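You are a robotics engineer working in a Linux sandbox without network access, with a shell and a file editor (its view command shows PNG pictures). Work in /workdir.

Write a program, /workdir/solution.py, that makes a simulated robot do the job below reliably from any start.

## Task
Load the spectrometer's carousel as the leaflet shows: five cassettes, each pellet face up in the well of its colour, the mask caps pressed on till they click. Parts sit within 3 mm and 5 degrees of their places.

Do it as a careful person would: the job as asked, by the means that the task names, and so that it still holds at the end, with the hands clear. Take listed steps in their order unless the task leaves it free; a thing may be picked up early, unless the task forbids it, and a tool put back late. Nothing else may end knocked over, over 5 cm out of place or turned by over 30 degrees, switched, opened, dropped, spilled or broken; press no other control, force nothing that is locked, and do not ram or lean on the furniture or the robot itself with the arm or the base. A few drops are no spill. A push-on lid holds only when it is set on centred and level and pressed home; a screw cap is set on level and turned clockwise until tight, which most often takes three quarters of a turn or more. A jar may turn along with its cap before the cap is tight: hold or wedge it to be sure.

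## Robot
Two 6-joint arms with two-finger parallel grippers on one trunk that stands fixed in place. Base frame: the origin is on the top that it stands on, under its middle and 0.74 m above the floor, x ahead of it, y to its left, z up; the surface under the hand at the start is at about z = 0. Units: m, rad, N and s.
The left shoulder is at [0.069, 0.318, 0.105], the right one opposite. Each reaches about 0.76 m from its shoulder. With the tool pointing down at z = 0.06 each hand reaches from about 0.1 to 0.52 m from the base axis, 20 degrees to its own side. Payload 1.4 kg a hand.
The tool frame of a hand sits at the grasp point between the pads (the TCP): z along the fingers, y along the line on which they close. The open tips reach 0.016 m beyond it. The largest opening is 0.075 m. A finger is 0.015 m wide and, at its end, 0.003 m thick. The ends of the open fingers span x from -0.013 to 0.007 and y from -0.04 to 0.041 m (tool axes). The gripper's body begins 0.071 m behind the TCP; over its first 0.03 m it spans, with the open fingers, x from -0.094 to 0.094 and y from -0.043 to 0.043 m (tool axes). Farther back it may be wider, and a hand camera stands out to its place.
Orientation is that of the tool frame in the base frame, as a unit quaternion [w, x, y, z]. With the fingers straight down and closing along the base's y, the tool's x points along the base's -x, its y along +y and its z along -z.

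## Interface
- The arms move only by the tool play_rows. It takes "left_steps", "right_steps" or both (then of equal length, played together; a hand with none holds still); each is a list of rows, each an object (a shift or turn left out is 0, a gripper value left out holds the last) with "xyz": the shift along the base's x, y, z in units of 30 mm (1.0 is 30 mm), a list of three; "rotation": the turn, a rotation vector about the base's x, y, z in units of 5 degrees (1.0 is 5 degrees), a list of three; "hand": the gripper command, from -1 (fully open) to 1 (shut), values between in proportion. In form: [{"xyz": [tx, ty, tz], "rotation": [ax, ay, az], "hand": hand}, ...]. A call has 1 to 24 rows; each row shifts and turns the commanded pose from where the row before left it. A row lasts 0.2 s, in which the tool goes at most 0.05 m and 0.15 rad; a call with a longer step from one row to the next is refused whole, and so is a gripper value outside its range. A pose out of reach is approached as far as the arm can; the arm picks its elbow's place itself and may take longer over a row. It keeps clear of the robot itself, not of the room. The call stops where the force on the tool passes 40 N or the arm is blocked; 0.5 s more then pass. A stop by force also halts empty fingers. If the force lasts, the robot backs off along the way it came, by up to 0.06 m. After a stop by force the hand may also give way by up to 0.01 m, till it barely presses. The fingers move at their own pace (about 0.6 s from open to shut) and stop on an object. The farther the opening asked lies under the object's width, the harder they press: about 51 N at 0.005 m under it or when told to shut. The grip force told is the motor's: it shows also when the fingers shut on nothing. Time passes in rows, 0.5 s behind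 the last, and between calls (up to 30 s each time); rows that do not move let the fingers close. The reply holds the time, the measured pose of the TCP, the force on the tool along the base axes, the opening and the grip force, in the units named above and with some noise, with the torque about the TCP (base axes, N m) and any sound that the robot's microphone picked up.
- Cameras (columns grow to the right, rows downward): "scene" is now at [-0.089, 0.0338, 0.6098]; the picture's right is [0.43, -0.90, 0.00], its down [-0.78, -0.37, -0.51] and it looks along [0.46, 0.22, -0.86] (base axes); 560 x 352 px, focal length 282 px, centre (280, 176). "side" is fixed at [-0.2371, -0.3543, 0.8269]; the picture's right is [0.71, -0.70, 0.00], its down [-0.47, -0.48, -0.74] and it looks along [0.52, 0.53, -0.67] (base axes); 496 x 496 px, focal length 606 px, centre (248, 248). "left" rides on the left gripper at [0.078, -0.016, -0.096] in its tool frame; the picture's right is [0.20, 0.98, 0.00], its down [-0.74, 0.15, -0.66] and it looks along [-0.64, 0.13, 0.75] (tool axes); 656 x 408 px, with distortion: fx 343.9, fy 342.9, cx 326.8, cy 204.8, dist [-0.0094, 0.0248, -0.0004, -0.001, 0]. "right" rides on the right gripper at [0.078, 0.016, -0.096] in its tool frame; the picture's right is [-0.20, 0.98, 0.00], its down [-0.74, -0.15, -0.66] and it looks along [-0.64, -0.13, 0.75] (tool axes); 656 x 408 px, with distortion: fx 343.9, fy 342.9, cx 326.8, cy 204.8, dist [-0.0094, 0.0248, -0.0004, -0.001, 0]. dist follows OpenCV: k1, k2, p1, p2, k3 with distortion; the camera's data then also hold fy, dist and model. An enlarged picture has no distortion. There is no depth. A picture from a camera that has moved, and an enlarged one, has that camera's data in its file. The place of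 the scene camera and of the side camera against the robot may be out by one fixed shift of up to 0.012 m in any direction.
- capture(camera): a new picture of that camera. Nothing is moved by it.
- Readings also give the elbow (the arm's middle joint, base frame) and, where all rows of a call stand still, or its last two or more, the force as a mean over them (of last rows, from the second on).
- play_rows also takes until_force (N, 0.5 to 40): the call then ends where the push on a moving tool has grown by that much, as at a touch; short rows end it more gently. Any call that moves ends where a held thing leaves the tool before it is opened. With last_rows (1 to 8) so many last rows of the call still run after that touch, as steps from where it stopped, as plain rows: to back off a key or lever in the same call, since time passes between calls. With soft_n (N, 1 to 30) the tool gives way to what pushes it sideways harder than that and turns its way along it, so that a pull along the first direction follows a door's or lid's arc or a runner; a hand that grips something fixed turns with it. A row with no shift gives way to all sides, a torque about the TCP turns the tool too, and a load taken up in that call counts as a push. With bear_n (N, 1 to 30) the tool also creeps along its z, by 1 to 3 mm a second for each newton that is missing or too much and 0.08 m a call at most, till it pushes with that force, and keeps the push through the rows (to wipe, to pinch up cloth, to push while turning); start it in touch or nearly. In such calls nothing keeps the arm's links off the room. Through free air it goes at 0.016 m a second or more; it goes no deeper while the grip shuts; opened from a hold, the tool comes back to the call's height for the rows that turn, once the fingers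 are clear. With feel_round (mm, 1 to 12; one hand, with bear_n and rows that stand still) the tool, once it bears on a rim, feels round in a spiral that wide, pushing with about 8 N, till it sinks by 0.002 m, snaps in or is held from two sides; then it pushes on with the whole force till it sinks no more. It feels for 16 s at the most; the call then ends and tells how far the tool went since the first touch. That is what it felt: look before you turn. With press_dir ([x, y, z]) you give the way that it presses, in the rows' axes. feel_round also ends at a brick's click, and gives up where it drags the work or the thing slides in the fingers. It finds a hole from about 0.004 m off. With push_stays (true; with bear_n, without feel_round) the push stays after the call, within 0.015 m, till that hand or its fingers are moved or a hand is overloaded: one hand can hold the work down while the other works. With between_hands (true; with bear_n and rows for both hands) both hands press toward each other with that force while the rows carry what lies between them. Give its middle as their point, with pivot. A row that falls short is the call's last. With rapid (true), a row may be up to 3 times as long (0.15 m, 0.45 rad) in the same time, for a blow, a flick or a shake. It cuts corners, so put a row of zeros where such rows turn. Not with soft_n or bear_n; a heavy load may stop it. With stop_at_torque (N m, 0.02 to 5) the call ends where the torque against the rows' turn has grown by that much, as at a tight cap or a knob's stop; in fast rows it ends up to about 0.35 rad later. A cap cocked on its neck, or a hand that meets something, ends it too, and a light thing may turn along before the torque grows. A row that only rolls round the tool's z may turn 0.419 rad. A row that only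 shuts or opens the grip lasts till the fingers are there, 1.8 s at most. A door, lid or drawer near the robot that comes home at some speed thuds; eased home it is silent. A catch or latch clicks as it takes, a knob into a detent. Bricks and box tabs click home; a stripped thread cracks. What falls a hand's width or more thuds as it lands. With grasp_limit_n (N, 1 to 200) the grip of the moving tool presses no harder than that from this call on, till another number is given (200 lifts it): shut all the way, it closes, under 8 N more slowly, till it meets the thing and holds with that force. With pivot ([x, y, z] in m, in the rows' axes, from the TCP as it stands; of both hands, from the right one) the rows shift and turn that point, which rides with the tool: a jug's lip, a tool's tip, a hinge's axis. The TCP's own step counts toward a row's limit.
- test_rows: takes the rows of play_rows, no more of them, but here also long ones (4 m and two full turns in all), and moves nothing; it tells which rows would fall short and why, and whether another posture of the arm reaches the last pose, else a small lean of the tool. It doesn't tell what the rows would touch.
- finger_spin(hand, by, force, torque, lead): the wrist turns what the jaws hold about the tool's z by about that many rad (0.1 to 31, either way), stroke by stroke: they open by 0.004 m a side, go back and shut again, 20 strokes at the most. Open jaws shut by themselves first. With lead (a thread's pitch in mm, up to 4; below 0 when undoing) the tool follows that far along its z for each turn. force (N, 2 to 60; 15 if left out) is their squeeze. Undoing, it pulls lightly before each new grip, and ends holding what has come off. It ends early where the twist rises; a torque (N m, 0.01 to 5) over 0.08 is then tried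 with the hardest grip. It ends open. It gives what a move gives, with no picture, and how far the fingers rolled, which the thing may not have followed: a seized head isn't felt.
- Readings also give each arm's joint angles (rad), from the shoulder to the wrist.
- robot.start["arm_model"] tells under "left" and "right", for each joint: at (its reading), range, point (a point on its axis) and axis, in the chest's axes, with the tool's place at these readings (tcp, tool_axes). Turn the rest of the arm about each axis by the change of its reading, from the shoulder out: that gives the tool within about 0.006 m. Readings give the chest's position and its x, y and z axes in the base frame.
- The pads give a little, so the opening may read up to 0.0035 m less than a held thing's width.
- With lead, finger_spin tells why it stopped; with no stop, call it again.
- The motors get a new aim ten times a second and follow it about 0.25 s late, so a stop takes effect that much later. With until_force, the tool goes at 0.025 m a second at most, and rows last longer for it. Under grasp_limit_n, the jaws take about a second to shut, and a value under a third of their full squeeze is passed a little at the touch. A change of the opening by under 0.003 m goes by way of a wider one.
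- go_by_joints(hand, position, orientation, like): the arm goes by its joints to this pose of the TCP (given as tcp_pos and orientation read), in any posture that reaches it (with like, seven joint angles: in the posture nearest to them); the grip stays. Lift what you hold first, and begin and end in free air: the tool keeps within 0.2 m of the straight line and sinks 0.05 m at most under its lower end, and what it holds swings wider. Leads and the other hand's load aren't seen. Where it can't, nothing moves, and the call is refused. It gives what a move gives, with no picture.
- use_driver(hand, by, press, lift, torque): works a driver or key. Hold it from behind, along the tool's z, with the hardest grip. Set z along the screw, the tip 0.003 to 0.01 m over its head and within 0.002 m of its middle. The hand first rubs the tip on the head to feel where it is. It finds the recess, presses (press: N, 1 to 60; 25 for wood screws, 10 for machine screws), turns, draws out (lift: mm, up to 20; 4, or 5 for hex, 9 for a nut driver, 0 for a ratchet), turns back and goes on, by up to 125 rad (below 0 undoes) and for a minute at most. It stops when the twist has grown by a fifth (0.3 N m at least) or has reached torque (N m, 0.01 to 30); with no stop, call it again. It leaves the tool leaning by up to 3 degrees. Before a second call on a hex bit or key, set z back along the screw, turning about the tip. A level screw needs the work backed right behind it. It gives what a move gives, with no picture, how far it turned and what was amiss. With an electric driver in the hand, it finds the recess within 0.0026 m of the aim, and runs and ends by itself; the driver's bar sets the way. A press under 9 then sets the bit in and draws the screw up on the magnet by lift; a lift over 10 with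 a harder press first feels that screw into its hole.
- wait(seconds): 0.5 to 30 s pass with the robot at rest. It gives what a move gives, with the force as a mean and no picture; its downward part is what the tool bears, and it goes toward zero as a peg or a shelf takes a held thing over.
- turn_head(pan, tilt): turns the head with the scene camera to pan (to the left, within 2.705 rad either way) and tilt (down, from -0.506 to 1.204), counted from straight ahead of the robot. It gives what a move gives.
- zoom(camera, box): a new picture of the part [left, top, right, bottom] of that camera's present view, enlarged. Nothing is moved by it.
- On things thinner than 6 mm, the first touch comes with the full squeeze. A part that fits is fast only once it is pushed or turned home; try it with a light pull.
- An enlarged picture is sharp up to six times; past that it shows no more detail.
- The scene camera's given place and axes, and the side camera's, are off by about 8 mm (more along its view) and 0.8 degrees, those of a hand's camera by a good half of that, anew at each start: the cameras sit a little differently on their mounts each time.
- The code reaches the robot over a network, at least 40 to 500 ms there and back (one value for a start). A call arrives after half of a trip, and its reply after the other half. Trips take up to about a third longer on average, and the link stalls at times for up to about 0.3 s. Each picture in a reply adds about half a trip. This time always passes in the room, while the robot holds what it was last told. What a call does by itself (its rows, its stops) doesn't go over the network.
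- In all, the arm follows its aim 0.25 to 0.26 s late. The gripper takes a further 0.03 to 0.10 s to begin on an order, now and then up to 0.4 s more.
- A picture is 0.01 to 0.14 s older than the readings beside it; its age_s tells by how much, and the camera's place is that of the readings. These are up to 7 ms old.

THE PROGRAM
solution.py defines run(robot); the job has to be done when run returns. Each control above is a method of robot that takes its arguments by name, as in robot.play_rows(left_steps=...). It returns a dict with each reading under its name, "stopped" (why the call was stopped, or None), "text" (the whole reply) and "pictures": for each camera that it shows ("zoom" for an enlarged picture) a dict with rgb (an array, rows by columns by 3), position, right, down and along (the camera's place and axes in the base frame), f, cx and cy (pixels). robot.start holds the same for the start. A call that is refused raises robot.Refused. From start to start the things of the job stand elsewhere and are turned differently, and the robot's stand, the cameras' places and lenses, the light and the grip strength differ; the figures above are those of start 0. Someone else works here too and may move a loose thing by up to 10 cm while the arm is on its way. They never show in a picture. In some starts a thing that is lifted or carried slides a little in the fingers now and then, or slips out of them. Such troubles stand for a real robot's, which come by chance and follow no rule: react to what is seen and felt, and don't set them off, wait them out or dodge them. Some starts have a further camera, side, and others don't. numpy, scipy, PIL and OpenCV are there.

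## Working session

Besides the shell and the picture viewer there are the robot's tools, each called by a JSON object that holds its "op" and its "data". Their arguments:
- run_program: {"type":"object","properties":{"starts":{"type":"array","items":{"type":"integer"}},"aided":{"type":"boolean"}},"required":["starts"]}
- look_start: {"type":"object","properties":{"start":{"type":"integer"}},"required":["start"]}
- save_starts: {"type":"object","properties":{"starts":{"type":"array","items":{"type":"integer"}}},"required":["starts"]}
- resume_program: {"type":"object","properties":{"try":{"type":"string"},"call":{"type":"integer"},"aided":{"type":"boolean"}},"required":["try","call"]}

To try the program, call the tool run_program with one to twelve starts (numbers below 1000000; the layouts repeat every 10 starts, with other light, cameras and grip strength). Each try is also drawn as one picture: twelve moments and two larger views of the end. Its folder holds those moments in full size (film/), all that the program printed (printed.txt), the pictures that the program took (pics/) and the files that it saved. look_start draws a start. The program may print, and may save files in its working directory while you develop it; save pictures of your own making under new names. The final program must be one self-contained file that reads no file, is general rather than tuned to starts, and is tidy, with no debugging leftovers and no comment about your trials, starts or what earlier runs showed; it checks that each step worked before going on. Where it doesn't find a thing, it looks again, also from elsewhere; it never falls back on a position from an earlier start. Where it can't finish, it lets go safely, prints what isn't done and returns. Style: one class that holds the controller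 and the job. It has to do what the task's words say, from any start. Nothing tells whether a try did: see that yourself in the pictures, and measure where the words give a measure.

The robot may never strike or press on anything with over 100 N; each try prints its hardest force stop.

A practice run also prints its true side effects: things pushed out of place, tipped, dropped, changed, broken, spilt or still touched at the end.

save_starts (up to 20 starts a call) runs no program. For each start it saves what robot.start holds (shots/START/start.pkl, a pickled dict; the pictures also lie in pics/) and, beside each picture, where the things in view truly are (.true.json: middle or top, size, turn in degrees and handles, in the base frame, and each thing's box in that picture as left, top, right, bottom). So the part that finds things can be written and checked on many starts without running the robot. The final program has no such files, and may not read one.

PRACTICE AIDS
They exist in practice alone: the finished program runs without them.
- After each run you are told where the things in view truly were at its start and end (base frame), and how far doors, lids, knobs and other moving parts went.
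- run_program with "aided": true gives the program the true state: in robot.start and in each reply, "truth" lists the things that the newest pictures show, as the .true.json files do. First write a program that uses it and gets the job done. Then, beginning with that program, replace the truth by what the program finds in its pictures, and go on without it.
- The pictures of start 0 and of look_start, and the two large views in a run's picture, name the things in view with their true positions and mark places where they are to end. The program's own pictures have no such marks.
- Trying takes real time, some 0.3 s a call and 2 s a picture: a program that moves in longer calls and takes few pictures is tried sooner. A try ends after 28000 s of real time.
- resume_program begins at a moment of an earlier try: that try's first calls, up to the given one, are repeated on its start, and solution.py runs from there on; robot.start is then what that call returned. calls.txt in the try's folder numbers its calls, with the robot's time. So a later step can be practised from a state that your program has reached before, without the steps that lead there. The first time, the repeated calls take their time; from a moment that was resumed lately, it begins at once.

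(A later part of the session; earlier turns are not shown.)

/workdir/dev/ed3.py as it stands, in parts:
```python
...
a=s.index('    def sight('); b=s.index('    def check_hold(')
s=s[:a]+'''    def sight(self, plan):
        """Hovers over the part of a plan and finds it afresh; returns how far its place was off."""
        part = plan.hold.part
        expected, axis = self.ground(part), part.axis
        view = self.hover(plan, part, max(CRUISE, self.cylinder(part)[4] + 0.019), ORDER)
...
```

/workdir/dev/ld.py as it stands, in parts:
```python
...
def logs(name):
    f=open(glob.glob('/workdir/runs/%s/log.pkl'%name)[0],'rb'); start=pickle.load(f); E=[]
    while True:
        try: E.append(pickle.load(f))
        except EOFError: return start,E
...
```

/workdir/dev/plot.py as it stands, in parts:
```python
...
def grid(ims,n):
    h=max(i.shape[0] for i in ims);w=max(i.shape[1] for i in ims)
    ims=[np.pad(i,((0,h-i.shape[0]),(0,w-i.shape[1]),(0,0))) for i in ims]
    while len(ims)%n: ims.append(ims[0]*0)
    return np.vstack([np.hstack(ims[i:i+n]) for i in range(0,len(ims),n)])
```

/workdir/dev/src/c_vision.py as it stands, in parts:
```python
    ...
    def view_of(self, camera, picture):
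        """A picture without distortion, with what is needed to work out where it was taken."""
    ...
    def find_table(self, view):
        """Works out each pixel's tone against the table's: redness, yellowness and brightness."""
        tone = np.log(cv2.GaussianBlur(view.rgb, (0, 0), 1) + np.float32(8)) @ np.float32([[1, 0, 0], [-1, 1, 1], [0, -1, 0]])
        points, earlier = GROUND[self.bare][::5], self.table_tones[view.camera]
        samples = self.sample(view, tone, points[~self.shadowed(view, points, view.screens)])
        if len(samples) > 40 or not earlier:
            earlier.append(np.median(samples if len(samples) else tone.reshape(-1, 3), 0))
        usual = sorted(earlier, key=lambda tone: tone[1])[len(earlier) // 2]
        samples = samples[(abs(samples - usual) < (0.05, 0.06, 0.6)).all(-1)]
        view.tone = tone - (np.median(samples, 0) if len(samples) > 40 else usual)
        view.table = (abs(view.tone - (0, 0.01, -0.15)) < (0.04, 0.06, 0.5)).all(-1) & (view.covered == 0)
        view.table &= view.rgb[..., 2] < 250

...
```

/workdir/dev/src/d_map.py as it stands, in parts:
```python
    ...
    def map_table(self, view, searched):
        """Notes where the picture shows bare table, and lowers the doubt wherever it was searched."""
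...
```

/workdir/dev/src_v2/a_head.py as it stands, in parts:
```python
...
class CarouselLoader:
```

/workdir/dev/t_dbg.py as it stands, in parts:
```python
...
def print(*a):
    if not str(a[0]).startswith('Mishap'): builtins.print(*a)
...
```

```bash
cd /workdir/dev; cat src/h_job.py src/z_run.py; cat t_dbg.py
```

```text
    # ---------------------------------------------------------------- the job

    def missing(self):
        """The kinds of which fewer than five are known."""
        known = [thing.kind for thing in self.things] + [hold.part.kind for hold in self.held.values() if hold]
        return [kind for kind in ("cap", "support", "body", "pellet", "well") if known.count(kind) < 5]

    def park(self, swing):
        for arm in SIDE:
            self.travel(arm, FOLDED + SWING * SIDE[arm] * swing, alone=True)

    def survey(self):
        """Folds both arms aside, another way each time, and looks over the whole table with the scene camera."""
        self.surveys += 1
        self.park((1.7, 1.1, 0.1)[self.surveys % 3])
        size = np.array(self.robot.start["pictures"]["scene"]["rgb"].shape[1::-1])
        half = size / 2 * min(1, self.robot.start["pictures"]["scene"]["f"] / 620)
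        middle = np.r_[size / 2 - half, size / 2 + half]
        low = np.r_[size[0] / 2 - 1.3 * half[0], size[1] - 2.6 * half[1], size[0] / 2 + 1.3 * half[0], size[1]]
        tiles = [(pan, 1.17, middle) for pan in (0.55, -0.55)] + [(pan, 0.76, middle) for pan in (-1.2, -0.6, 0, 0.6, 1.2)]
        tiles += [(1.6, 1.17, middle), (1.4, 1.2, low), (-1.4, 1.2, low), (-1.6, 1.17, middle)]
        for pan, tilt, box in tiles:
            self.reading = self.robot.turn_head(pan=pan, tilt=tilt)
            self.look("scene", ("cap", "support", "body", "pellet", "well"),
                      [int(edge) for edge in np.clip(box, 0, np.tile(size, 2))])
        if self.loose("well"):
            self.reading = self.robot.turn_head(pan=float(np.arctan2(*self.carousel()[1::-1])), tilt=0.95)

    def viewpoints(self, arm, bearings, reaches, headings):
        """The postures above the table, at all these combinations, that are clear of everything."""
        bearing, reach, heading = (grid.ravel() for grid in np.meshgrid(bearings, reaches, headings, indexing="ij"))
        places = self.base(arm) + reach[:, None] * turn(2, bearing)[..., 0] + 0.135 * UP
        joints = self.solve(arm, places, attitude(bearing + heading, np.interp(reach, (0.3, 0.5), (0.05, 0.3))))
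        joints = joints[np.isfinite(joints).all(-1)]
        if len(joints):
            known, unknown, _ = self.gaps(arm, joints, WIDEST, self.obstacles())
            joints = joints[(known > 0.015) & (unknown > 0.015)]
        return joints

    def calibrate(self, arm):
        """Shows a hand's camera the known things from several postures, which tells the arm's errors."""
        if arm in self.calibrated:
            return
        bearing, reach = self.polar(arm, self.carousel())
        reaches, views = min(reach, 0.44) * np.array([1, 0.85, 0.7, 0.55]), []
        postures = [FOLDED + SWING * bearing]
        for swing, heading in ((0, 0), (-0.25, 0.9), (0.25, -0.9)):
            postures += list(self.viewpoints(arm, bearing + swing, reaches, heading)[:1])
        for posture in postures:
            self.travel(arm, posture, WIDEST)
            views.append(self.look(arm, self.missing()))
        self.find_fingertips(views)
        self.calibrated.append(arm)

    def explore(self):
        """Looks with a hand's camera at the part of the table where most is still in doubt."""
        self.searches += 1
        if self.searches % 6 == 0:
            self.tumbled.update(kind for kind in ORDER if kind in self.missing() and self.searches > 6)
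            return self.survey()
        table = np.zeros(self.bare.shape, np.uint8)
        cv2.fillConvexPoly(table, cv2.convexHull(cv2.findNonZero(np.uint8(self.bare))), 1)
        doubt = self.doubt * table * (self.in_reach(GROUND) & ~self.taken())
        cells = np.argsort(-doubt, axis=None)[:1500]
        points, doubt, plans = GROUND.reshape(-1, 3)[cells] + 0.01 * UP, doubt.ravel()[cells], []
        for arm in SIDE:
            screens = [cylinder for cylinder in self.obstacles() if cylinder[4] > 0.015]
            for joints in self.viewpoints(arm, np.arange(-2.4, 2.5, 0.3), (0.17, 0.3, 0.45), (0, -0.9, 0.9, -1.6, 1.6)):
                view = self.preview(arm, joints)
                pixels, depth = self.project(view, points)
                shown = (depth > 0.05) & (norm(points - view.eye) < 0.45) & self.open_at(view, pixels, 30)
                shown &= (pixels[:, 1] < 0.45 * view.size[1]) | (abs(pixels[:, 0] / view.size[0] - 0.5) > 0.35)
                gain = doubt[shown][~self.shadowed(view, points[shown], screens)].sum()
                gain *= (1 if arm in self.calibrated else 0.3) / (4 + norm(joints - self.joints(arm)))
                shunned = any(other == arm and norm(joints - posture) < 0.1 for other, posture in self.shunned)
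                plans.append(Record(arm=arm, joints=joints, cost=-gain * (not shunned)))
        plan = cheapest(plans)
        self.shunned.append((plan.arm, plan.joints))
        self.calibrate(plan.arm)
        self.travel(plan.arm, plan.joints, WIDEST)
        self.look(plan.arm, self.missing())

    def next_wells(self):
        """The kind of part that is due, and the wells that lack it, the far ones first."""
        wells = sorted(self.loose("well"), key=lambda well: -self.polar(self.main_arm(), self.foot(well))[1])
        stage = min(len(well.stack) for well in wells)
        return (ORDER[stage], [well for well in wells if len(well.stack) == stage]) if stage < len(ORDER) else (None, [])

    def fetch(self, kind, wells):
        """Takes up a part that is due, or makes one easier to take."""
        main = self.main_arm()
        parts = sorted(self.loose(kind), key=lambda part: part.failures + self.polar(main, self.foot(part))[1])
        parts = [part for part in parts if self.ground(part)[2] > 0.005] or parts
        pairs = [(part, well) for well in wells for part in parts if part.colour in ("plain", well.colour)]
        if not pairs:
            return self.explore()
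        for self.least_elbow, self.guard_margin in ((STEADY_ELBOW, self.guard_margin), (LOWER[2], 0.0)):
            plan = any_plan(self.plan(part, well) for part, well in pairs[:5])
            if plan := plan or any_plan(self.plan_clearing(part) for part, _ in pairs[:5]):
                break
        else:
            for part in [part for other in ORDER for part in self.loose(other) if part.score < 2 or other == kind]:
                self.lose(part)
            raise RuntimeError(f"no hand can get at a {kind}")
        if plan.arm not in self.calibrated:
            return self.calibrate(plan.arm)
        try:
            (self.pick if plan.stroke is None else self.drag)(plan)
        except RuntimeError:
            self.shunned.append((plan.arm, plan.joints))
            plan.hold.part.failures += 1
            self.guard_margin += 0.003
            raise
        self.guard_margin = 0.0

    def deliver(self, arm, kind, wells):
        """Puts the held part in its well, or on the table where it has to be gripped anew."""
        hold = self.held[arm]
        wells = [well for well in wells if hold.part.kind == kind and hold.part.colour in ("plain", well.colour)]
        well = not hold.aside and next((well for well in wells if self.placing(hold, well)), None)
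        if not well:
            return self.set_aside(arm)
        try:
            self.insert(arm, well)
        except RuntimeError:
            hold.part.failures += 1
            if self.held[arm]:
                self.held[arm].aside = hold.part.failures % 3 == 0
            raise

    def recover(self):
        """Lifts both hands clear after a mishap and notes what has left the fingers."""
        for arm in SIDE:
            if self.held[arm] and self.reading[arm + "_opening"] < 0.008:
                self.suspect(self.pose(arm)[0])
                self.tumbled.add(self.held[arm].part.kind)
                self.held[arm] = None
            over = len(self.loose("well")) == 5 and norm((self.pose(arm)[0] - self.carousel())[:2]) < DISC_RADIUS
            self.rise(arm, 0.09 if over else CRUISE)

    def drop_stray_wells(self):
        """Drops from the map what was taken for a well but doesn't lie on a circle with the others."""
        wells = self.loose("well")
        feet = np.array([self.foot(well) for well in wells]).reshape(-1, 3)
        chords = 2 * PITCH_RADIUS * np.sin(np.radians([36, 72]))
        partners = (abs(norm(feet[:, None] - feet)[..., None] - chords) < 0.015).any(-1).sum(-1)
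        for well, count in zip(wells, partners):
            if count < partners.max() - 1 and not well.stack:
                self.lose(well)

    def advance(self):
        """Does the next thing that the job needs."""
        arm = next((arm for arm in SIDE if self.held[arm]), None)
        self.drop_stray_wells()
        if not self.loose("well"):
            self.survey()
        elif self.main_arm() not in self.calibrated:
            self.calibrate(self.main_arm())
        elif "well" in self.missing() or (self.missing() and self.searches < self.search_until and not arm):
            self.explore()
        elif arm:
            self.deliver(arm, *self.next_wells())
        else:
            self.fetch(*self.next_wells())

    def loaded(self):
        return sum(len(well.stack) for well in self.loose("well"))

    def attempt(self, action, *arguments):
        """Runs an action; after a mishap it lifts the hands clear. Tells whether it went through."""
        try:
            action(*arguments)
            return True
        except (RuntimeError, self.robot.Refused) as error:
            print(f"Mishap: {error}")
            if action != self.recover:
                self.attempt(self.recover)
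            return False

    def begin(self):
        self.view_of("scene", self.robot.start["pictures"]["scene"])
        for arm in SIDE:
            self.take_up(arm)
        for arm in SIDE:
            self.follow(arm, self.eased([self.joints(arm), FOLDED + SWING * self.joints(arm)[0]]))

    def finish(self):
        """Sets down what is still held, takes the hands away and tells what is left undone."""
        for arm in SIDE:
            for _ in range(3):
                if self.held[arm]:
                    self.attempt(self.set_aside, arm)
        self.attempt(self.park, 1.1)
        stacks = {well.colour: well.stack for well in self.loose("well")}
        for colour in TONES:
            lacking = ORDER[len(stacks.get(colour, ())):]
            if lacking:
                print(f"Not done: the {colour} well lacks its {', '.join(lacking)}.")

    def load(self):
        self.attempt(self.begin)
        best = idle = 0
        while best < len(TONES) * len(ORDER) and idle < PATIENCE:
            self.attempt(self.advance)
            best, idle = (self.loaded(), 0) if self.loaded() > best else (best, idle + 1)
        self.finish()


def run(robot):
    CarouselLoader(robot).load()


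import pickle,time,traceback,zlib
np.set_printoptions(precision=1,suppress=True,linewidth=200)
class Spy:
    def __init__(s,robot,L): s.r=robot; s.L=L; s.start=robot.start; s.Refused=robot.Refused; s.n=0; s.calls=[]; s.truth=robot.start.get('truth') or []
    def __getattr__(s,name):
        f=getattr(s.r,name)
        def g(**k):
            s.n+=1; r=f(**k)
            if r.get('truth') and name!='test_rows': s.truth=r['truth']
            if 'pictures' in r and r['pictures']: s.pic=r['pictures']
            if name=='play_rows' and (r['stopped'] or 'heard' in r['text'] and 'snap' not in r['text']): s.L.say('   !! %s | %s'%(r['stopped'],[l for l in r['text'].split('\n') if 'heard' in l]),True)
            if name=='play_rows': s.calls.append((s.n,s.L.tag,len(list(k.values())[0]),{a:b for a,b in r.items() if a not in('pictures','text','truth')}))
            return r
        return g
class Debug(CarouselLoader):
    def __init__(s,robot):
        s.tag=''; s.t0=time.time(); s.out=open('trace.txt','w'); s.logf=open('log.pkl','wb'); s.views=0; s.depth=0
        pickle.dump(robot.start,s.logf); super().__init__(Spy(robot,s))
    def say(s,t,loud=False):
        t='[%d v%d] %s'%(s.robot.n,s.views,t); s.out.write(t+'\n'); s.out.flush()
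        if loud: print(t[:170])
    def snap(s):
        d={k:v for k,v in s.__dict__.items() if k not in('robot','out','logf','last_view','reading')}
        for k in('doubt','inland','votes'): d[k]=np.float16(d[k])
        d['last_view']={k:v and Record(joints=getattr(v,'joints',None)) for k,v in s.last_view.items()}
        d['reading']={k:v for k,v in s.reading.items() if k not in('pictures','truth','arm_model')}
        return zlib.compress(pickle.dumps(d),1)
    def picture(s,camera,box=None):
        st=s.snap(); v=super().picture(camera,box); pic=dict(s.robot.pic['zoom' if box else camera]); pic['png']=cv2.imencode('.png',pic.pop('rgb'))[1]
        pickle.dump(dict(cam=camera,tag=s.tag,pic=pic,state=st,truth=s.robot.truth,call=s.robot.n),s.logf); s.logf.flush(); s.views+=1
        return v
    def name(s,t): return '%s%s%s'%('' if t.colour=='plain' else t.colour+' ',t.kind,s.foot(t)[:2]*1e3)+('~%s'%t.axis if t.axis[2]<.5 else '')
    def look(s,camera,discover=(),box=None,focus=None):
        before=list(s.things); v=super().look(camera,discover,box,focus)
        s.say('  look %s seen %d new %s lost %s missing %s'%(camera,len(v.seen),[s.name(t) for t in s.things if t not in before] if camera!='scene' else '',[s.name(t) for t in before if t not in s.things],s.missing()))
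        return v
    def near(s,p,kind):
        T=[t for t in s.robot.truth if kind in t['name'].replace('pellet support','support')]
        if not T: return ''
        t=min(T,key=lambda t:norm(np.array(t['centre'])-p)); return 'truth%s tilt %s'%(np.array(t['centre'])*1e3,t['tilt']) if norm(np.array(t['centre'])-p)<.05 else ''
    def desc(s,p):
        pl,ax=s.pose(p.arm,p.joints); return '%s %s cost %.1f lean %.2f open %.0f q %s'%(p.arm,s.name(p.hold.part),p.cost,np.arccos(-ax[2,2]),p.opening*1e3,np.degrees(p.joints).round())
    def pick(s,p):
        s.tag='pick'; s.say('PICK %s%s'%(s.desc(p),(' ASIDE' if p.hold.aside else '')+(' axis %s'%p.hold.part.axis if p.hold.part.axis[2]<.5 else ''))); super().pick(p); h=s.held[p.arm]
        s.say('  held w %.1f foot err %s'%(s.reading[p.arm+'_opening']*1e3,(h.foot-p.hold.foot)*1e3))
    def drag(s,p):
        s.tag='drag'; s.say('DRAG %s stroke %s %s'%(s.desc(p),p.stroke*1e3,s.near(s.top(p.hold.part),p.hold.part.kind))); super().drag(p); s.say('  dragged '+s.near(s.top(p.hold.part),p.hold.part.kind))
    def sight(s,p):
        d=super().sight(p); s.say('  sight %s q %.2f %s'%(d*1e3,p.hold.part.fit.quality,s.near(s.top(p.hold.part),p.hold.part.kind))); return d
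    def settle(s,arm,point,target,tol,ahead=0.0):
        def err(a): pl,ax=s.pose(arm,s.joints(arm)+a*SHOULDER); return (pl+ax@point-target)*1e3
        n=s.robot.n; e=err(ahead); a=super().settle(arm,point,target,tol,ahead); s.say('  settle %s -> %s in %d'%(e,err(a),s.robot.n-n)); return a
    def measure_hold(s,view):
        h=s.held[view.camera]; f,a=h.foot.copy(),h.axis.copy(); super().measure_hold(view); h=s.held[view.camera]; p,ax=s.held_pose(view.camera)
        s.say('  hold dfoot %s daxis %s at %s %s'%((h.foot-f)*1e3,np.degrees(h.axis-a),(p+ax*KINDS[h.part.kind].height/2)*1e3,s.near(p,h.part.kind)))
    def insert(s,arm,well):
        s.tag='insert'; s.say('INSERT %s %s'%(s.held[arm].part.kind,s.name(well))); super().insert(arm,well)
    def enter(s,arm,goal,seat,height):
        super().enter(arm,goal,seat,height); s.say('  entered %s (mouth %.0f)'%((s.held_pose(arm)[0]-seat)*1e3,height*1e3))
    def seat(s,arm,goal,seat):
        try: super().seat(arm,goal,seat)
        finally: s.say('  seated %s snap %s F %s %s'%((s.held_pose(arm)[0]-seat)*1e3,s.snapped,s.reading[arm+'_ft_force'],s.near(seat+UP*.01,s.held[arm].part.kind)))
    def check_seat(s,stance,well,floor):
        part=well.stack[-1]
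        try: super().check_seat(stance,well,floor)
        finally: s.say('  check off %s lean %s q %.2f %s'%((s.foot(part)-s.foot(well))[:2]*1e3,np.degrees(part.fit.axis[:2]),part.fit.quality,s.near(s.top(part),part.kind)))
    def set_aside(s,arm): s.tag='aside'; s.say('ASIDE'); super().set_aside(arm)
    def plan_aside(s,arm):
        t=time.time(); p=super().plan_aside(arm); s.say('  spot %s'%(p and '%s axis %s fall %.2f lean %.2f'%(p.spot*1e3,p.axis,p.fall,np.arccos(-s.pose(arm,p.joints)[1][2,2])))+' %.1fs'%(time.time()-t)); return p
    def explore(s): s.tag='explore'; s.say('EXPLORE %s'%s.missing()); super().explore()
    def calibrate(s,arm):
        if arm in s.calibrated: return
        s.tag='cal'; s.say('CALIBRATE '+arm); super().calibrate(arm); e=s.state[BLOCK[arm]]; s.say('  base %s off %s mount %s'%(e[SHIFT]*1e3,np.degrees(e[OFFSET]),e[MOUNT_SHIFT]*1e3))
    def recover(s): s.say('RECOVER '+traceback.format_exc().strip().split('\n')[-1][:200]); super().recover()
    def lookouts(s,st,thing,floor):
        t=time.time(); r=super().lookouts(st,thing,floor); p=s.pose(st.arm,st.joints)[0]; s.say('  lookouts %s %.1fs'%([(s.pose(st.arm,j)[0]-p)*1e3 for j in r],time.time()-t)); return r
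import builtins
def print(*a):
    if not str(a[0]).startswith('Mishap'): builtins.print(*a)
def run(robot):
    L=Debug(robot)
    try: L.load()
    except Exception: L.say(traceback.format_exc()); print(traceback.format_exc()[-600:])
    L.say('END stacks %s real %.0f sim %.0f'%([len(w.stack) for w in L.loose('well')],time.time()-L.t0,L.reading['clock']),True)
    pickle.dump(L.robot.calls,open('calls.pkl','wb')); pickle.dump(L.snap(),open('end.pkl','wb'))
```

```bash
cd /workdir/dev; export OMP_NUM_THREADS=1 OPENBLAS_NUM_THREADS=1; cat build.sh ld.py tb.py tv.py rec.sh f.sh; ./build.sh t_dbg.py; python tb.py 026_start13 7 8 27 20 32 33; ls /workdir; ls /workdir/runs 2>/dev/null | tail -3
```

```text
#!/bin/sh
# build.sh [tail.py]: assembles solution.py; with a tail, a practice version
cd /workdir/dev; cat src/*.py "$@" > ../solution.py; python3 -m py_compile ../solution.py && wc -l ../solution.py; rm -rf ../__pycache__
import pickle,glob,json,time,sys,os
sys.path.insert(0,'/workdir/dev')
exec(compile(''.join(open(f).read() for f in sorted(glob.glob('/workdir/dev/src/*.py'))),'/workdir/solution.py','exec'))
from plot import grid
np.set_printoptions(precision=1,suppress=True,linewidth=200)
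def load(name):
    D=pickle.load(open(glob.glob('/workdir/runs/%s/log.pkl'%name)[0],'rb'))
    for e in D['log']: e['pic']['rgb']=cv2.imdecode(e['pic'].pop('png'),1)
    return D
def draw(L,view,fits,k=1,lab=None):
    im=cv2.resize(view.rgb[:,:,::-1].copy(),None,fx=k,fy=k)
    im[cv2.resize(cv2.morphologyEx(view.covered,cv2.MORPH_GRADIENT,np.ones((2,2))),None,fx=k,fy=k)>0]=(0,255,0)
    for f in fits:
        _,px,_,sh=L.outline(view,f.kind,f.foot,f.axis); col={'well':(255,255,0),'body':(255,255,255),'support':(0,255,0),'pellet':(255,0,255),'cap':(0,0,255)}[f.kind]
        for p in px[sh]: cv2.circle(im,tuple(np.int32((p+.5)*k)),0 if k<2 else 1,col,-1)
        cv2.putText(im,'%s%d'%(f.kind[0],f.quality*100) if lab is None else lab(f),tuple(np.int32(L.project(view,f.top)[0]*k)),0,.45,col,1)
    return im
import zlib
def logs(name):
    f=open(glob.glob('/workdir/runs/%s/log.pkl'%name)[0],'rb'); start=pickle.load(f); E=[]
    while True:
        try: E.append(pickle.load(f))
        except EOFError: return start,E
def restore(start,e):
    L=CarouselLoader(Record(start=start)); d=pickle.loads(zlib.decompress(e if isinstance(e,bytes) else e['state']))
    for k in('doubt','inland','votes'): d[k]=np.float64(d[k])
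    L.__dict__.update(d)
    if isinstance(e,bytes): return L
    pic=dict(e['pic']); pic['rgb']=cv2.imdecode(pic.pop('png'),1); return L,L.view_of(e['cam'],pic)
"""tb.py run view...: table mask"""
from ld import *
start,E=logs(sys.argv[1]); ims=[]
for k in sys.argv[2:]:
    L,v=restore(start,E[int(k)-1]); a=v.rgb[:,:,::-1].copy(); b=a.copy(); b[v.table]=b[v.table]//2+np.uint8((0,120,0))
    for t in E[int(k)-1]['truth']:
        p,d=L.project(v,np.array(t['centre']))
        if d>0: cv2.circle(b,tuple(np.int32(p)),3,(0,0,255),-1)
    cv2.putText(a,k,(5,20),0,.7,(0,255,255),2); ims.append(cv2.resize(np.vstack([a,b]),(480,int(480*2*a.shape[0]/a.shape[1]))))
cv2.imwrite('/tmp/a.png',grid(ims,min(4,len(ims))))
"""tv.py run view... [-k kind] [-d]: replays views (numbered from 1 as in trace.txt)"""
from ld import *
a=sys.argv[1:]; kinds=a[a.index('-k')+1].split(',') if '-k' in a else []
start,E=logs(a[0]); ims=[]
for i in [int(x) for x in a[1:] if x.isdigit()]:
    L,v=restore(start,E[i-1]); things=list(L.things); L.observe(v,L.missing() or ORDER if '-d' in a else ()); F=[Record(kind=x.kind,foot=L.foot(x),top=L.top(x),axis=x.axis,quality=x.fit.quality) for x in v.seen]
    for x in things:
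        if x.kind in kinds and x not in v.seen:
            pts,_,_,sh=L.outline(v,x.kind,L.foot(x),x.axis); scr=v.screens+[L.cylinder(o) for o in things if o is not x]; share=np.mean(sh&~L.shadowed(v,pts,scr))
            if sh.mean()>.1:
                f=L.fit(v,x.kind,L.foot(x),x.axis,scr); print(i,x.kind,x.colour,L.foot(x)*1e3,'shown %.2f share %.2f'%(sh.mean(),share),f and ('q %.2f'%f.quality,L.colour_of(v,f,scr,x.colour),(f.top-L.top(x))*1e3,'s %.1f'%L.correct(v,L.top(x),f.top,f.spread,x.slot,True)))
    if v.camera in SIDE and L.held[v.camera]:
        f=L.fit(v,L.held[v.camera].part.kind,*L.held_pose(v.camera),lean=.06); F+=[f] if f else []
    im=draw(L,v,F); cv2.putText(im,str(i),(5,20),0,.7,(0,255,255),2); ims.append(im)
cv2.imwrite('/tmp/a.png',grid(ims,min(3,len(ims))))
#!/bin/sh
# rec.sh run: mishaps of each start, runs of equal ones merged
cd /workdir/runs; for d in $1_*; do echo "== $d $(grep -c DRAG $d/trace.txt) drags $(grep -c '] ASIDE' $d/trace.txt) asides $(grep -c EXPLORE $d/trace.txt) explores $(tail -1 $d/trace.txt | cut -c1-70)"; grep -E 'RECOVER|!!|Error' $d/trace.txt | sed 's/RECOVER RuntimeError: //' | awk '{k=$0; sub(/^\[[^]]*\] */,"",k); k=substr(k,1,'${2:-130}'); if(k!=p){if(p!="")print "  " f, p, (n>1?"x" n:""); p=k; n=0; f=$1 $2} n++} END{if(p!="")print "  " f,p,(n>1?"x" n:"")}' | head -${3:-9}; done
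#!/bin/sh
# f.sh run_start first last [width]: trace lines of these calls
awk -v a=$2 -v b=$3 '{n=substr($1,2)+0; if(n>=a&&n<=b)print}' /workdir/runs/$1/trace.txt | grep -v -E "lookouts|look (left|right) seen [0-9]+ new \[\] lost \[\]" | cut -c1-${4:-150}
1816 ../solution.py
dev
m.png
pics
runs
s.png
shots
solution.py
start0
026_start17
026_start18
026_start19
```

View /tmp/a.png

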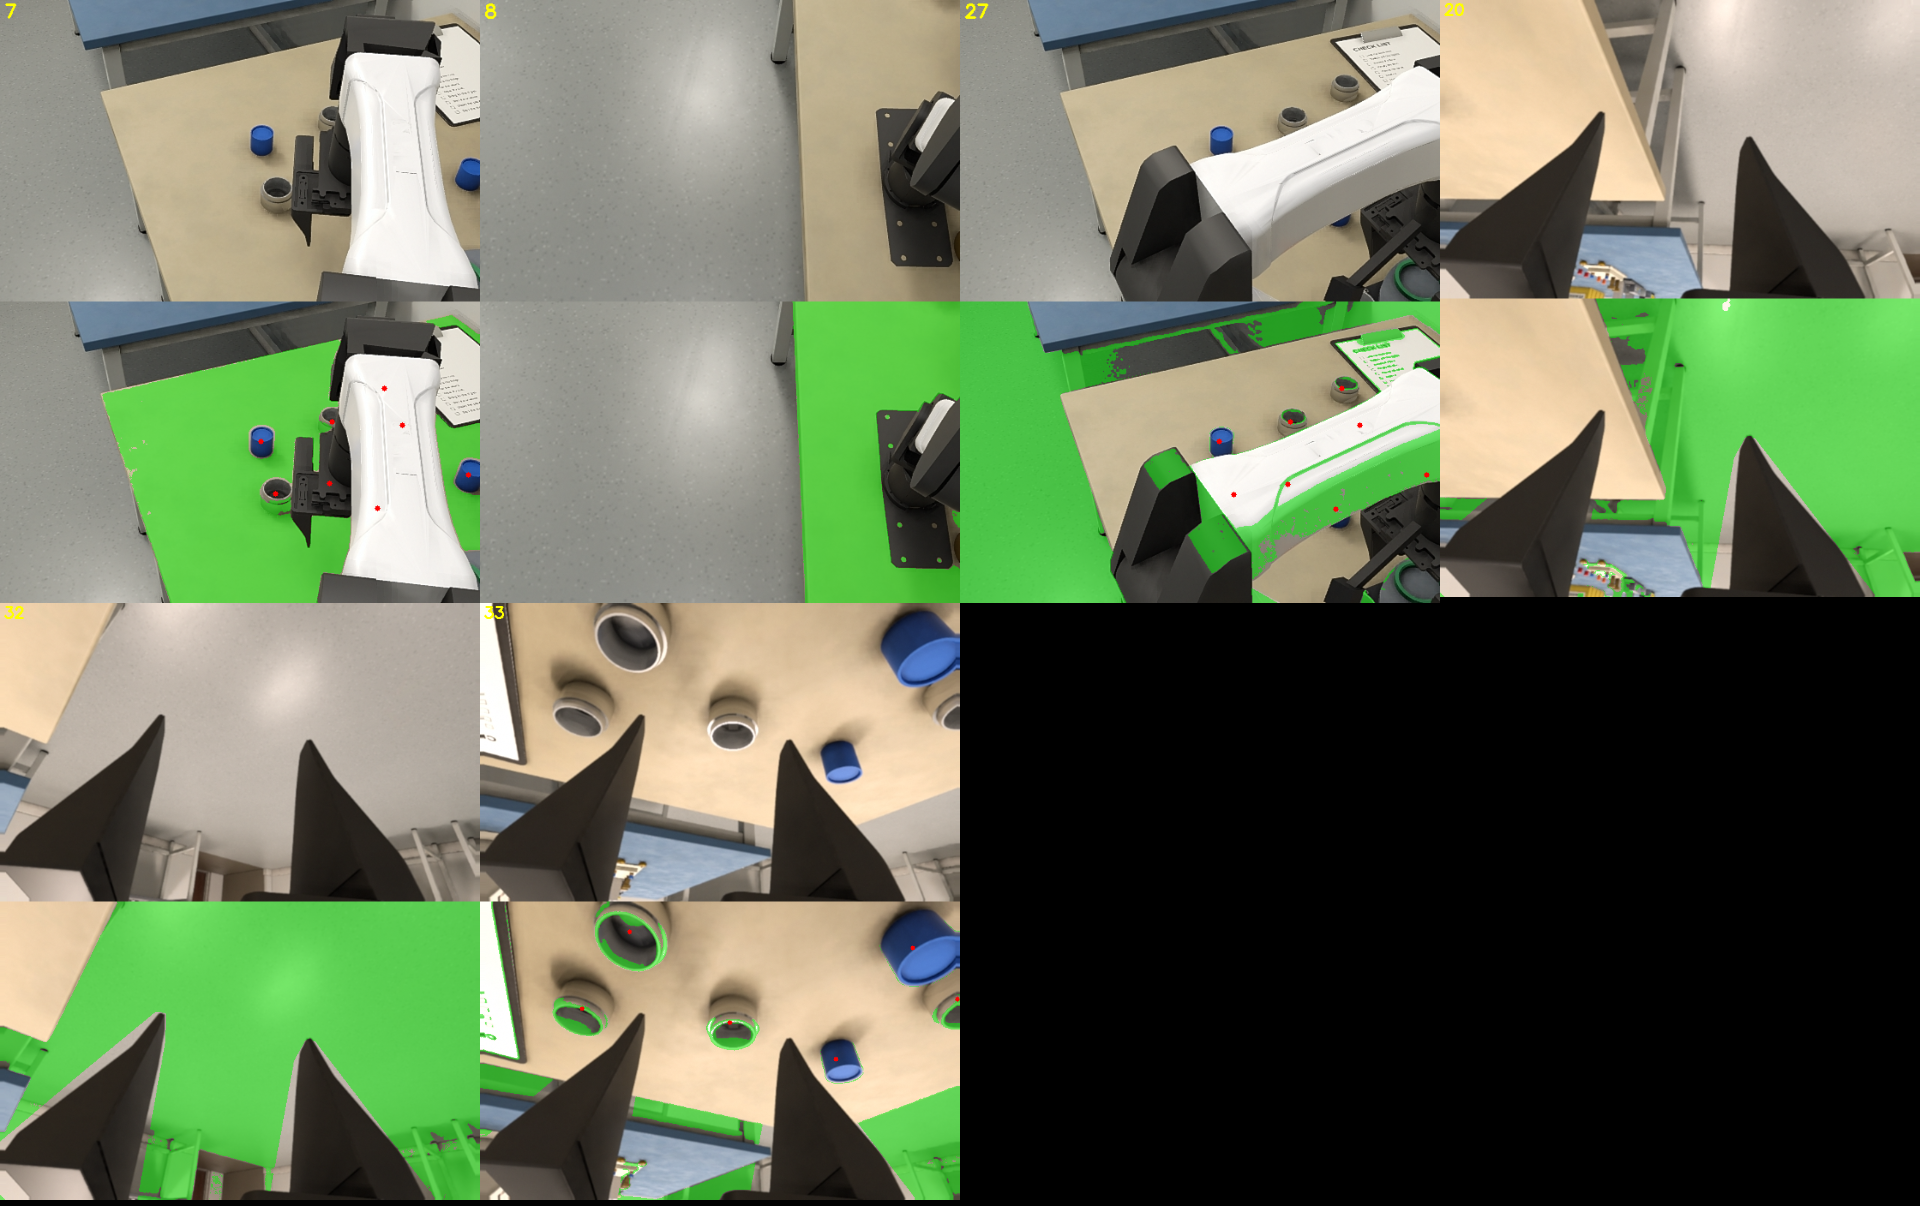

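```bash
cd /workdir/dev; export OMP_NUM_THREADS=1 OPENBLAS_NUM_THREADS=1; cat > tb2.py <<'E'
"""tb2.py run last view...: sequential replay of table mask with carried tone history and bare map"""
from ld import *
start,E=logs(sys.argv[1]); ims=[]; want=[int(k) for k in sys.argv[2:]]
M=CarouselLoader(Record(start=start)); M.view_of('scene',start['pictures']['scene'])
carry={k:getattr(M,k) for k in('table_tones','bare','votes','doubt','inland')}
for k in range(1,max(want)+1):
    e=E[k-1]; L=CarouselLoader(Record(start=start)); L.__dict__.update(pickle.loads(zlib.decompress(e['state']))); L.__dict__.update(carry)
    pic=dict(e['pic']); pic['rgb']=cv2.imdecode(pic.pop('png'),1); v=L.view_of(e['cam'],pic); L.map_table(v,True); carry={k:getattr(L,k) for k in carry}
    if k in want:
        b=v.rgb[:,:,::-1].copy(); b[v.table]=b[v.table]//2+np.uint8((0,120,0)); cv2.putText(b,str(k),(5,20),0,.7,(0,255,255),2); ims.append(cv2.resize(b,(400,250)))
m=np.uint8(carry['bare'])[::-1,::-1]*255; ims.append(cv2.resize(cv2.cvtColor(m,cv2.COLOR_GRAY2BGR),(400,250)))
cv2.imwrite('/tmp/a.png',grid(ims,4))
for c,t in carry['table_tones'].items(): print(c,np.round(np.array(t)[:,1]*100) if len(t) else '')
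E
python tb2.py 026_start13 3 5 7 8 12 20 27 32 33 40 44
```

```text
left [22. 22. 20. 22. 22. 23. 23. 23. 19. 18. 19. 19. 22. 22. 22. 19. 21. 22. 18. 19. 19.]
right 
scene [22. 22. 22. 22. 22. 21. 21. 21. 21. 21. 22. 22. 22. 22. 20. 21. 21. 21.]
```

View /tmp/a.png

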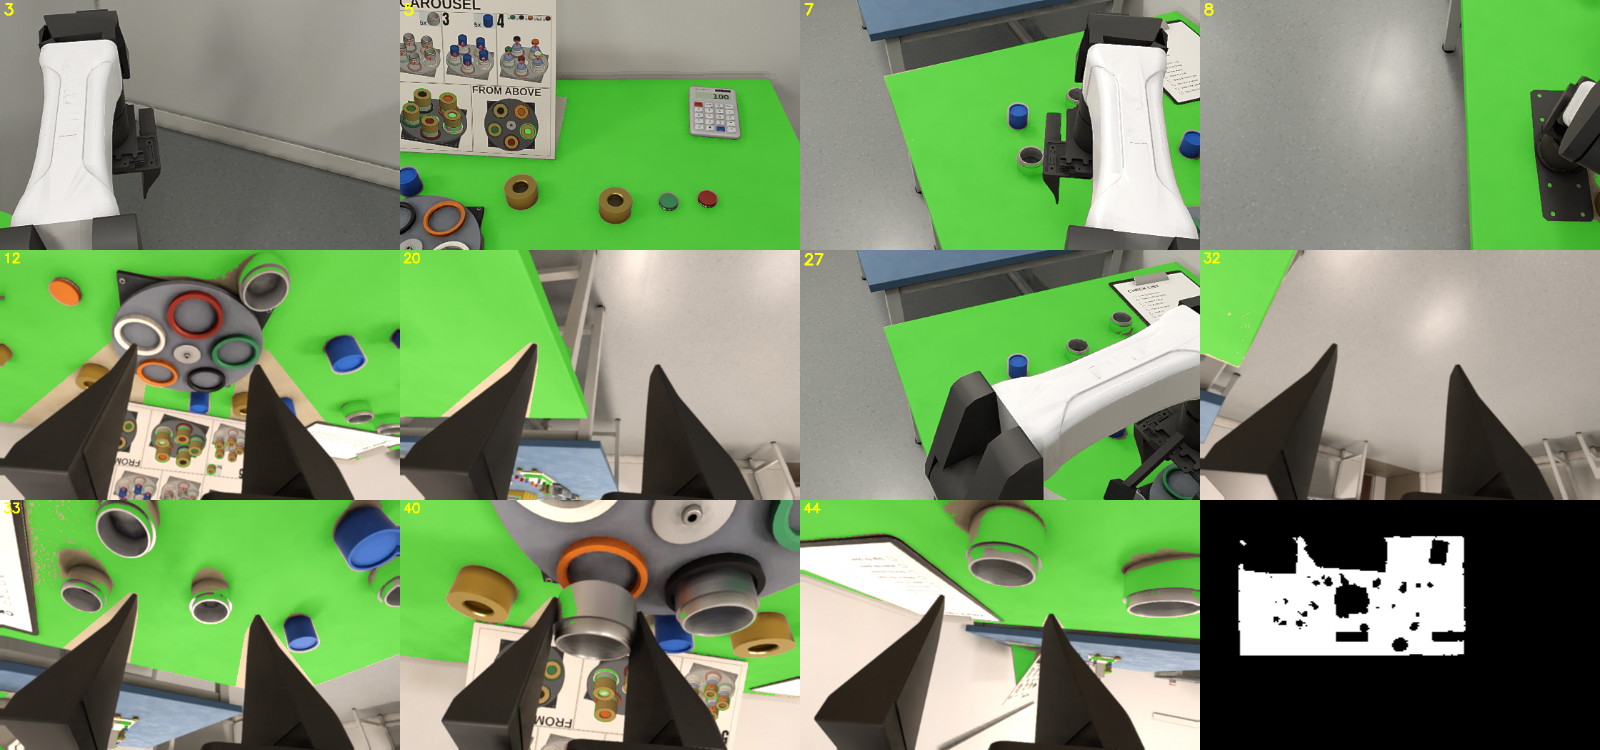

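```bash
cd /workdir/dev; grep -n "snap False" ../runs/026_*/trace.txt | grep -c . ; for s in 10 16 19; do awk '/INSERT cap/{p=1; buf=""} p{buf=buf"\n"$0} /check off|RECOVER/{if(p&&buf~/snap False/)print buf; p=0}' ../runs/026_start$s/trace.txt | grep -v lookouts| cut -c1-170; done; cat calls.py; head -5 ../runs/026_start10/calls.txt | cut -c1-200; grep -c -i snap ../runs/026_start10/calls.txt
```

```text
146

[572 v78] INSERT cap green well[291.5 372.8]
[575 v79]   look left seen 5 new [] lost [] missing []
[575 v79]   hold dfoot [ 0.5 -0.1 -0.3] daxis [-0.6  0.   0.2] at [320.1 382.1 108. ] 
[578 v79]   settle [ 0.5  1.1 -1.4] -> [ 0.1 -0.1  0. ] in 2
[579 v79]   entered [-1.2 -0.1 11.6] (mouth 21)
[581 v79]   settle [-1.3  2.1 -2.3] -> [-0.  -0.3 -0. ] in 1
[582 v79]   entered [-1.  -0.2  0.8] (mouth 8)
[586 v79]   seated [-6.1  0.2 -4.8] snap False F [0.5, -4.3, 20.5] 
[590 v80]   look left seen 5 new [] lost [] missing []
[590 v80]   check off [0.2 0.5] lean [0.2 0.2] q 0.93 

[783 v119] INSERT cap orange well[382.6 205.5]
[786 v120]   look left seen 4 new [] lost [] missing []
[786 v120]   hold dfoot [-0.3  0.2  0.2] daxis [ 1.5  0.  -0.6] at [408.4 208.2 110.9] 
[792 v120]   settle [-1.6 -0.6 -4.3] -> [ 0.1 -0.5  0. ] in 5
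[793 v120]   entered [-0.6 -0.6 14.6] (mouth 21)
[799 v120]   settle [-2.3 -0.5 -4.9] -> [-0.5  0.3 -0.1] in 5
[800 v120]   entered [-1.1 -0.2  4.1] (mouth 8)
[805 v120]   seated [-6.3  1.3 -1.5] snap False F [1.3, 0.3, 22.0] 
[809 v121]   look left seen 7 new [] lost [] missing []
[809 v121]   check off [-0.6 -0.3] lean [ 0.3 -0. ] q 0.94 

[485 v75] INSERT cap orange well[ 504.1 -197. ]
[488 v76]   look right seen 7 new [] lost [] missing []
[491 v77]   look right seen 5 new [] lost [] missing []
[491 v77]   hold dfoot [-0.1 -0.2 -0.9] daxis [-0.3  0.   0.1] at [ 527.6 -156.5  107.4] truth[ 529. -150.  107.] tilt 0
[495 v77]   settle [-5.   1.1 -5. ] -> [-0.1  0.1 -0. ] in 3
[496 v77]   entered [-0.7 -0.1 13.3] (mouth 21)
[502 v77]   settle [-2.7  0.4 -3.5] -> [ 0.2 -0.2  0. ] in 5
[503 v77]   entered [0.  0.1 7.9] (mouth 8)
[508 v77]   seated [-6.8 -3.4 -8. ] snap False F [0.8, 0.0, 20.1] truth[ 503. -190.   61.] tilt 0
[512 v78]   look right seen 8 new [] lost [] missing []
[512 v78]   check off [-0.8 -0. ] lean [ 0.2 -0. ] q 0.86 truth[ 503. -191.   62.] tilt 0
"""calls.py run a b arm: joint readings and true tcp for play_rows calls"""
from ld import *
start,E=logs(sys.argv[1]); a,b=map(int,sys.argv[2:4]); arm=sys.argv[4]
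e=[e for e in E if e['call']<=b][-1]; L,v=restore(start,e); L.observe(v)
C=pickle.load(open('/workdir/runs/%s/calls.pkl'%sys.argv[1],'rb'))
for n,tag,rows,r,*more in C:
    if a<=n<=b:
        L.reading=r; q=L.joints(arm); p,ax=L.pose(arm)
        print(n,tag,rows,'q',q*1e3,'tcp',p*1e3,'F',np.array(r[arm+'_ft_force']),'w %.1f'%(r[arm+'_opening']*1e3),r['stopped'] or '')
print(L.extra_lag[arm]*1e3)
1 1.1 s go_by_joints
2 2.2 s wait
3 3.1 s go_by_joints
4 4.2 s wait
5 8.1 s play_rows
0
```

```bash
cd /workdir/dev; ./rec.sh 026 110 14
```

```text
== 026_start10 0 drags 1 asides 1 explores [632 v84] END stacks [4, 4, 4, 4, 4] real 1163 sim 1114
  [254v41] the hand doesn't come to rest at a support 
  [399v58] the pellet didn't go in x3
== 026_start11 13 drags 14 asides 1 explores [826 v113] END stacks [4, 4, 4, 4, 4] real 1638 sim 1761
  [52v17] a body isn't where it was 
  [246v41] a body needs another grasp x2
  [496v72] !! stopped in row 10 (left hand): the held thing left the tool; the commanded pose is now the measured one | [ 
  [498v72] the left arm stopped: stopped in row 10 (left hand): the held thing left the tool; the commanded pose is now t 
  [627v89] the left arm stopped: it fell short x2
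== 026_start12 15 drags 18 asides 12 explores [959 v157] END stacks [4, 4, 4, 4, 4] real 1754 sim 1752
  [102v27] a body isn't where it was 
  [160v34] the hand doesn't come to rest at a body 
  [206v40] a body needs another grasp x5
  [535v85] a support isn't where it was x3
== 026_start13 8 drags 4 asides 35 explores [532 v141] END stacks [1, 0, 1, 1, 1] real 1398 sim 1212
  [277v66] a body isn't where it was x3
  [416v103] a body lies otherwise than it seemed 
  [427v106] !! stopped in row 12 (left hand): the force on the tool passed its limit at 42 N (the readings are from after  
  [429v106] the left arm stopped: stopped in row 12 (left hand): the force on the tool passed its limit at 42 N (the readi 
  [429v106] no hand can get at a body 
  [483v125] a body isn't where it was 
== 026_start14 2 drags 8 asides 4 explores [734 v99] END stacks [4, 4, 4, 4, 4] real 1343 sim 1301
  [643v93] the hand doesn't come to rest at a cap 
  [650v93] right hand would fall short: row 7, 8, 9 (row 7: the arm would meet the other arm; short by 0.008 m and 0.035  
== 026_start15 5 drags 4 asides 3 explores [717 v98] END stacks [4, 4, 4, 4, 4] real 1374 sim 1321
  [175v35] the right arm stopped: it fell short 
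  [340v54] !! stopped in row 17 (right hand): the arm was blocked (hand on something outside); the commanded pose is now  
  [342v54] the right arm stopped: stopped in row 17 (right hand): the arm was blocked (hand on something outside); the co 
  [423v63] the pellet didn't go in 
== 026_start16 8 drags 17 asides 8 explores [909 v131] END stacks [4, 4, 4, 4, 4] real 1694 sim 1664
  [249v54] a body needs another grasp 
  [291v59] !! stopped in row 9 (left hand): the held thing left the tool; the commanded pose is now the measured one | [] 
  [293v59] the left arm stopped: stopped in row 9 (left hand): the held thing left the tool; the commanded pose is now th 
  [435v77] the hand doesn't come to rest at a support 
  [535v89] left hand would fall short: row 20 (row 20: the arm would meet the robot's body; short by 0.016 m and 0.175 ra 
  [637v102] left hand would fall short: row 12 (row 12: the arm would meet the robot's body; short by 0.008 m and 0.0 rad; 
  [851v125] the left arm stopped: it fell short 
== 026_start17 9 drags 4 asides 0 explores [672 v91] END stacks [4, 4, 4, 4, 4] real 1331 sim 1247
== 026_start18 3 drags 4 asides 3 explores [617 v89] END stacks [4, 4, 4, 4, 4] real 1167 sim 1074
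  [224v41] a support isn't where it was 
  [402v63] the left arm stopped: it fell short 
== 026_start19 3 drags 6 asides 5 explores [708 v99] END stacks [4, 4, 4, 4, 4] real 1448 sim 1437
  [72v19] !! stopped in row 9 (right hand): the held thing left the tool; the commanded pose is now the measured one | [ 
  [74v19] the right arm stopped: stopped in row 9 (right hand): the held thing left the tool; the commanded pose is now  
```

```bash
cd /workdir/dev; for s in 10 11 12 14 15 16 17 18 19; do awk '/INSERT cap/{p=1} p&&/entered/{e=$0} p&&/seated/{sub(/.*entered/,"",e); sub(/\(mouth.*/,"",e); x=$0; sub(/.*seated/,"",x); print "'$s'", e, x; p=0}' ../runs/026_start$s/trace.txt | cut -c1-130; done; ls ../runs/026_start10; cat ../runs/026_start10/printed.txt | tail -5
```

```text
10  [-0.6  0.5  1.8]   [-1.6  0.2 -0.7] snap True F [-0.8, -0.7, 8.2] truth[372. 259.  62.] tilt 0
10  [-1.5  0.6  1.4]   [-1.8  1.3 -1.2] snap True F [-0.7, -1.7, 7.3] 
10  [-1.5 -0.3  1.8]   [-2.9  0.  -0.7] snap True F [-0.6, -2.2, 8.8] 
10  [-1.  -0.2  0.8]   [-6.1  0.2 -4.8] snap False F [0.5, -4.3, 20.5] 
10  [-2.  -1.   1.8]   [-4.1 -1.8 -0.7] snap True F [0.7, -4.8, 9.3] 
11  [-0.6 -0.2  4.5]   [-1.3 -1.  -1.3] snap True F [0.5, 0.4, 9.0] 
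11  [-0.4  0.2  3. ]   [-2.5 -0.1 -1.2] snap True F [-2.4, 2.3, 5.7] truth[445. 132.  62.] tilt 0
11  [-0.8  0.   2.9]   [-1.  -0.7 -0.1] snap True F [-3.6, 0.3, 6.8] 
11  [-0.9  0.2  1.7]   [-1.1  0.2 -0.6] snap True F [0.6, -0.2, 7.6] 
11  [-0.9 -0.5  1.6]   [-2.2 -0.  -0.5] snap True F [0.2, 0.8, 8.8] 
12  [ 0.2 -0.2  8.3]   [-4.  -0.8 -1.8] snap True F [1.7, 0.3, 13.4] 
12  [-0.1  0.2  2.1]   [-1.6 -0.4 -0.5] snap True F [6.9, -1.9, 12.7] truth[445. 133.  62.] tilt 0
12  [-0.5  0.7  1.8]   [-2.9  2.  -1.2] snap True F [1.5, 0.0, 8.1] 
12  [-0.3  0.7  2.2]   [-2.2  1.1 -0.8] snap True F [3.1, -0.8, 11.1] 
12  [-1.1 -0.8  2. ]   [-2.5  0.8 -1. ] snap True F [4.7, -1.8, 10.7] 
14  [-1.7  0.2  1.9]   [-3.   0.2 -1.1] snap True F [-0.2, -1.2, 7.0] 
14  [-1.7 -0.4  2.1]   [-2.6 -1.8 -1.1] snap True F [0.9, 1.7, 7.5] 
14  [-0.6  0.1  2. ]   [-1.7 -1.5 -0.2] snap True F [2.0, 0.5, 9.3] 
14  [-1.9  0.9  3.6]   [-3.8  0.8 -1.8] snap True F [0.2, 0.3, 13.1] 
14  [ 7.2 -0.7 15.1]   [-6.7  1.  -3.5] snap True F [0.9, 0.4, 15.8] truth[314. 251.  62.] tilt 0
15  [-0.9 -0.7  2.4]   [-1.7 -2.1 -1.1] snap True F [3.7, 2.7, 11.8] 
15  [-0.6 -0.7  1.5]   [-1.4 -1.  -0.6] snap True F [0.2, 0.5, 8.4] 
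15  [-0.2 -0.1  2.8]   [-1.1 -0.8 -0.4] snap True F [2.5, 1.3, 9.8] 
15  [0.1 0.3 7.4]   [-0.8 -3.1 -1.4] snap True F [3.9, 2.7, 10.7] truth[302. -98.  61.] tilt 0
15  [-0.6 -0.3  3. ]   [-2.  -1.5 -0.7] snap True F [2.7, 1.0, 9.2] 
16  [-1.3  0.3  2.1]   [-2.9  0.6 -0.1] snap True F [3.4, -0.6, 10.6] 
16  [-0.7  0.5  2.3]   [-2.3 -0.3  0.1] snap True F [2.1, 2.5, 11.8] 
16  [-1.1 -0.2  4.1]   [-6.3  1.3 -1.5] snap False F [1.3, 0.3, 22.0] 
16  [-2.   1.2  1.4]   [-2.8  1.   0.1] snap True F [0.1, -1.6, 9.1] 
16  [-0.7  0.3  3.7]   [-2.2 -0.2  0.3] snap True F [2.7, -0.5, 6.7] truth[301. 241.  62.] tilt 1
17  [-1.5  0.1  2.9]   [-1.7 -0.7 -0.7] snap True F [-0.2, 0.4, 7.2] 
17  [-1.5  0.4  3.7]   [-2.4 -1.1 -0.3] snap True F [0.0, 1.9, 5.6] 
17  [-0.2 -0.1  4. ]   [-1.3 -2.2 -0.1] snap True F [-0.3, 0.9, 6.5] truth[395. 263.  62.] tilt 0
17  [-0.6 -0.6  3.1]   [-2.3 -1.2 -0.8] snap True F [-0.2, 3.0, 12.6] 
17  [ 0.2 -0.6  3.3]   [-3.1 -2.8 -1.2] snap True F [0.5, 2.7, 20.6] 
18  [-0.6 -0.2  1.5]   [-1.5  0.5 -2.1] snap True F [0.4, 0.7, 9.7] 
18  [0.2 0.5 7.1]   [-7.6 -0.8 -6.4] snap True F [1.0, -0.2, 19.2] truth[374. 133.  61.] tilt 0
18  [-1.8  0.6  1.3]   [-3.7  0.1 -1.7] snap True F [1.8, 0.2, 9.2] 
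18  [-0.8  1.1  2.4]   [-1.9  1.1 -0.1] snap True F [-0.1, -1.8, 8.6] 
18  [-0.9  0.   2.6]   [-1.4 -0.4  0.3] snap True F [-0.5, 0.0, 7.9] 
19  [0.  0.1 7.9]   [-6.8 -3.4 -8. ] snap False F [0.8, 0.0, 20.1] truth[ 503. -190.   61.] tilt 0
19  [-1.1 -0.1  2.4]   [-2.6 -1.  -0.7] snap True F [1.5, 0.9, 6.9] 
19  [-1.7 -0.6  1.1]   [-3.4 -2.1 -2.5] snap True F [2.8, 0.3, 6.9] 
19  [-1.2 -0.6  1.7]   [-1.6  0.  -0.2] snap True F [-1.7, -0.4, 5.9] 
19  [-1.8 -1.2  1.1]   [-2.4 -0.  -1.1] snap True F [-0.8, -2.4, 6.3] 
../NOTES.md:13:- run 009: full cassette OK (tilt 20deg, full grip). seat z (foot): body 22, support 26, pellet 62, cap 46; 'heard: snap' in text at ~5 N. support blind placement 4 mm off -> landed on rim.
calls.pkl
calls.txt
end.pkl
film
film.png
log.pkl
pics
printed.txt
solution.py
trace.txt
[632 v84] END stacks [4, 4, 4, 4, 4] real 1163 sim 1114
```

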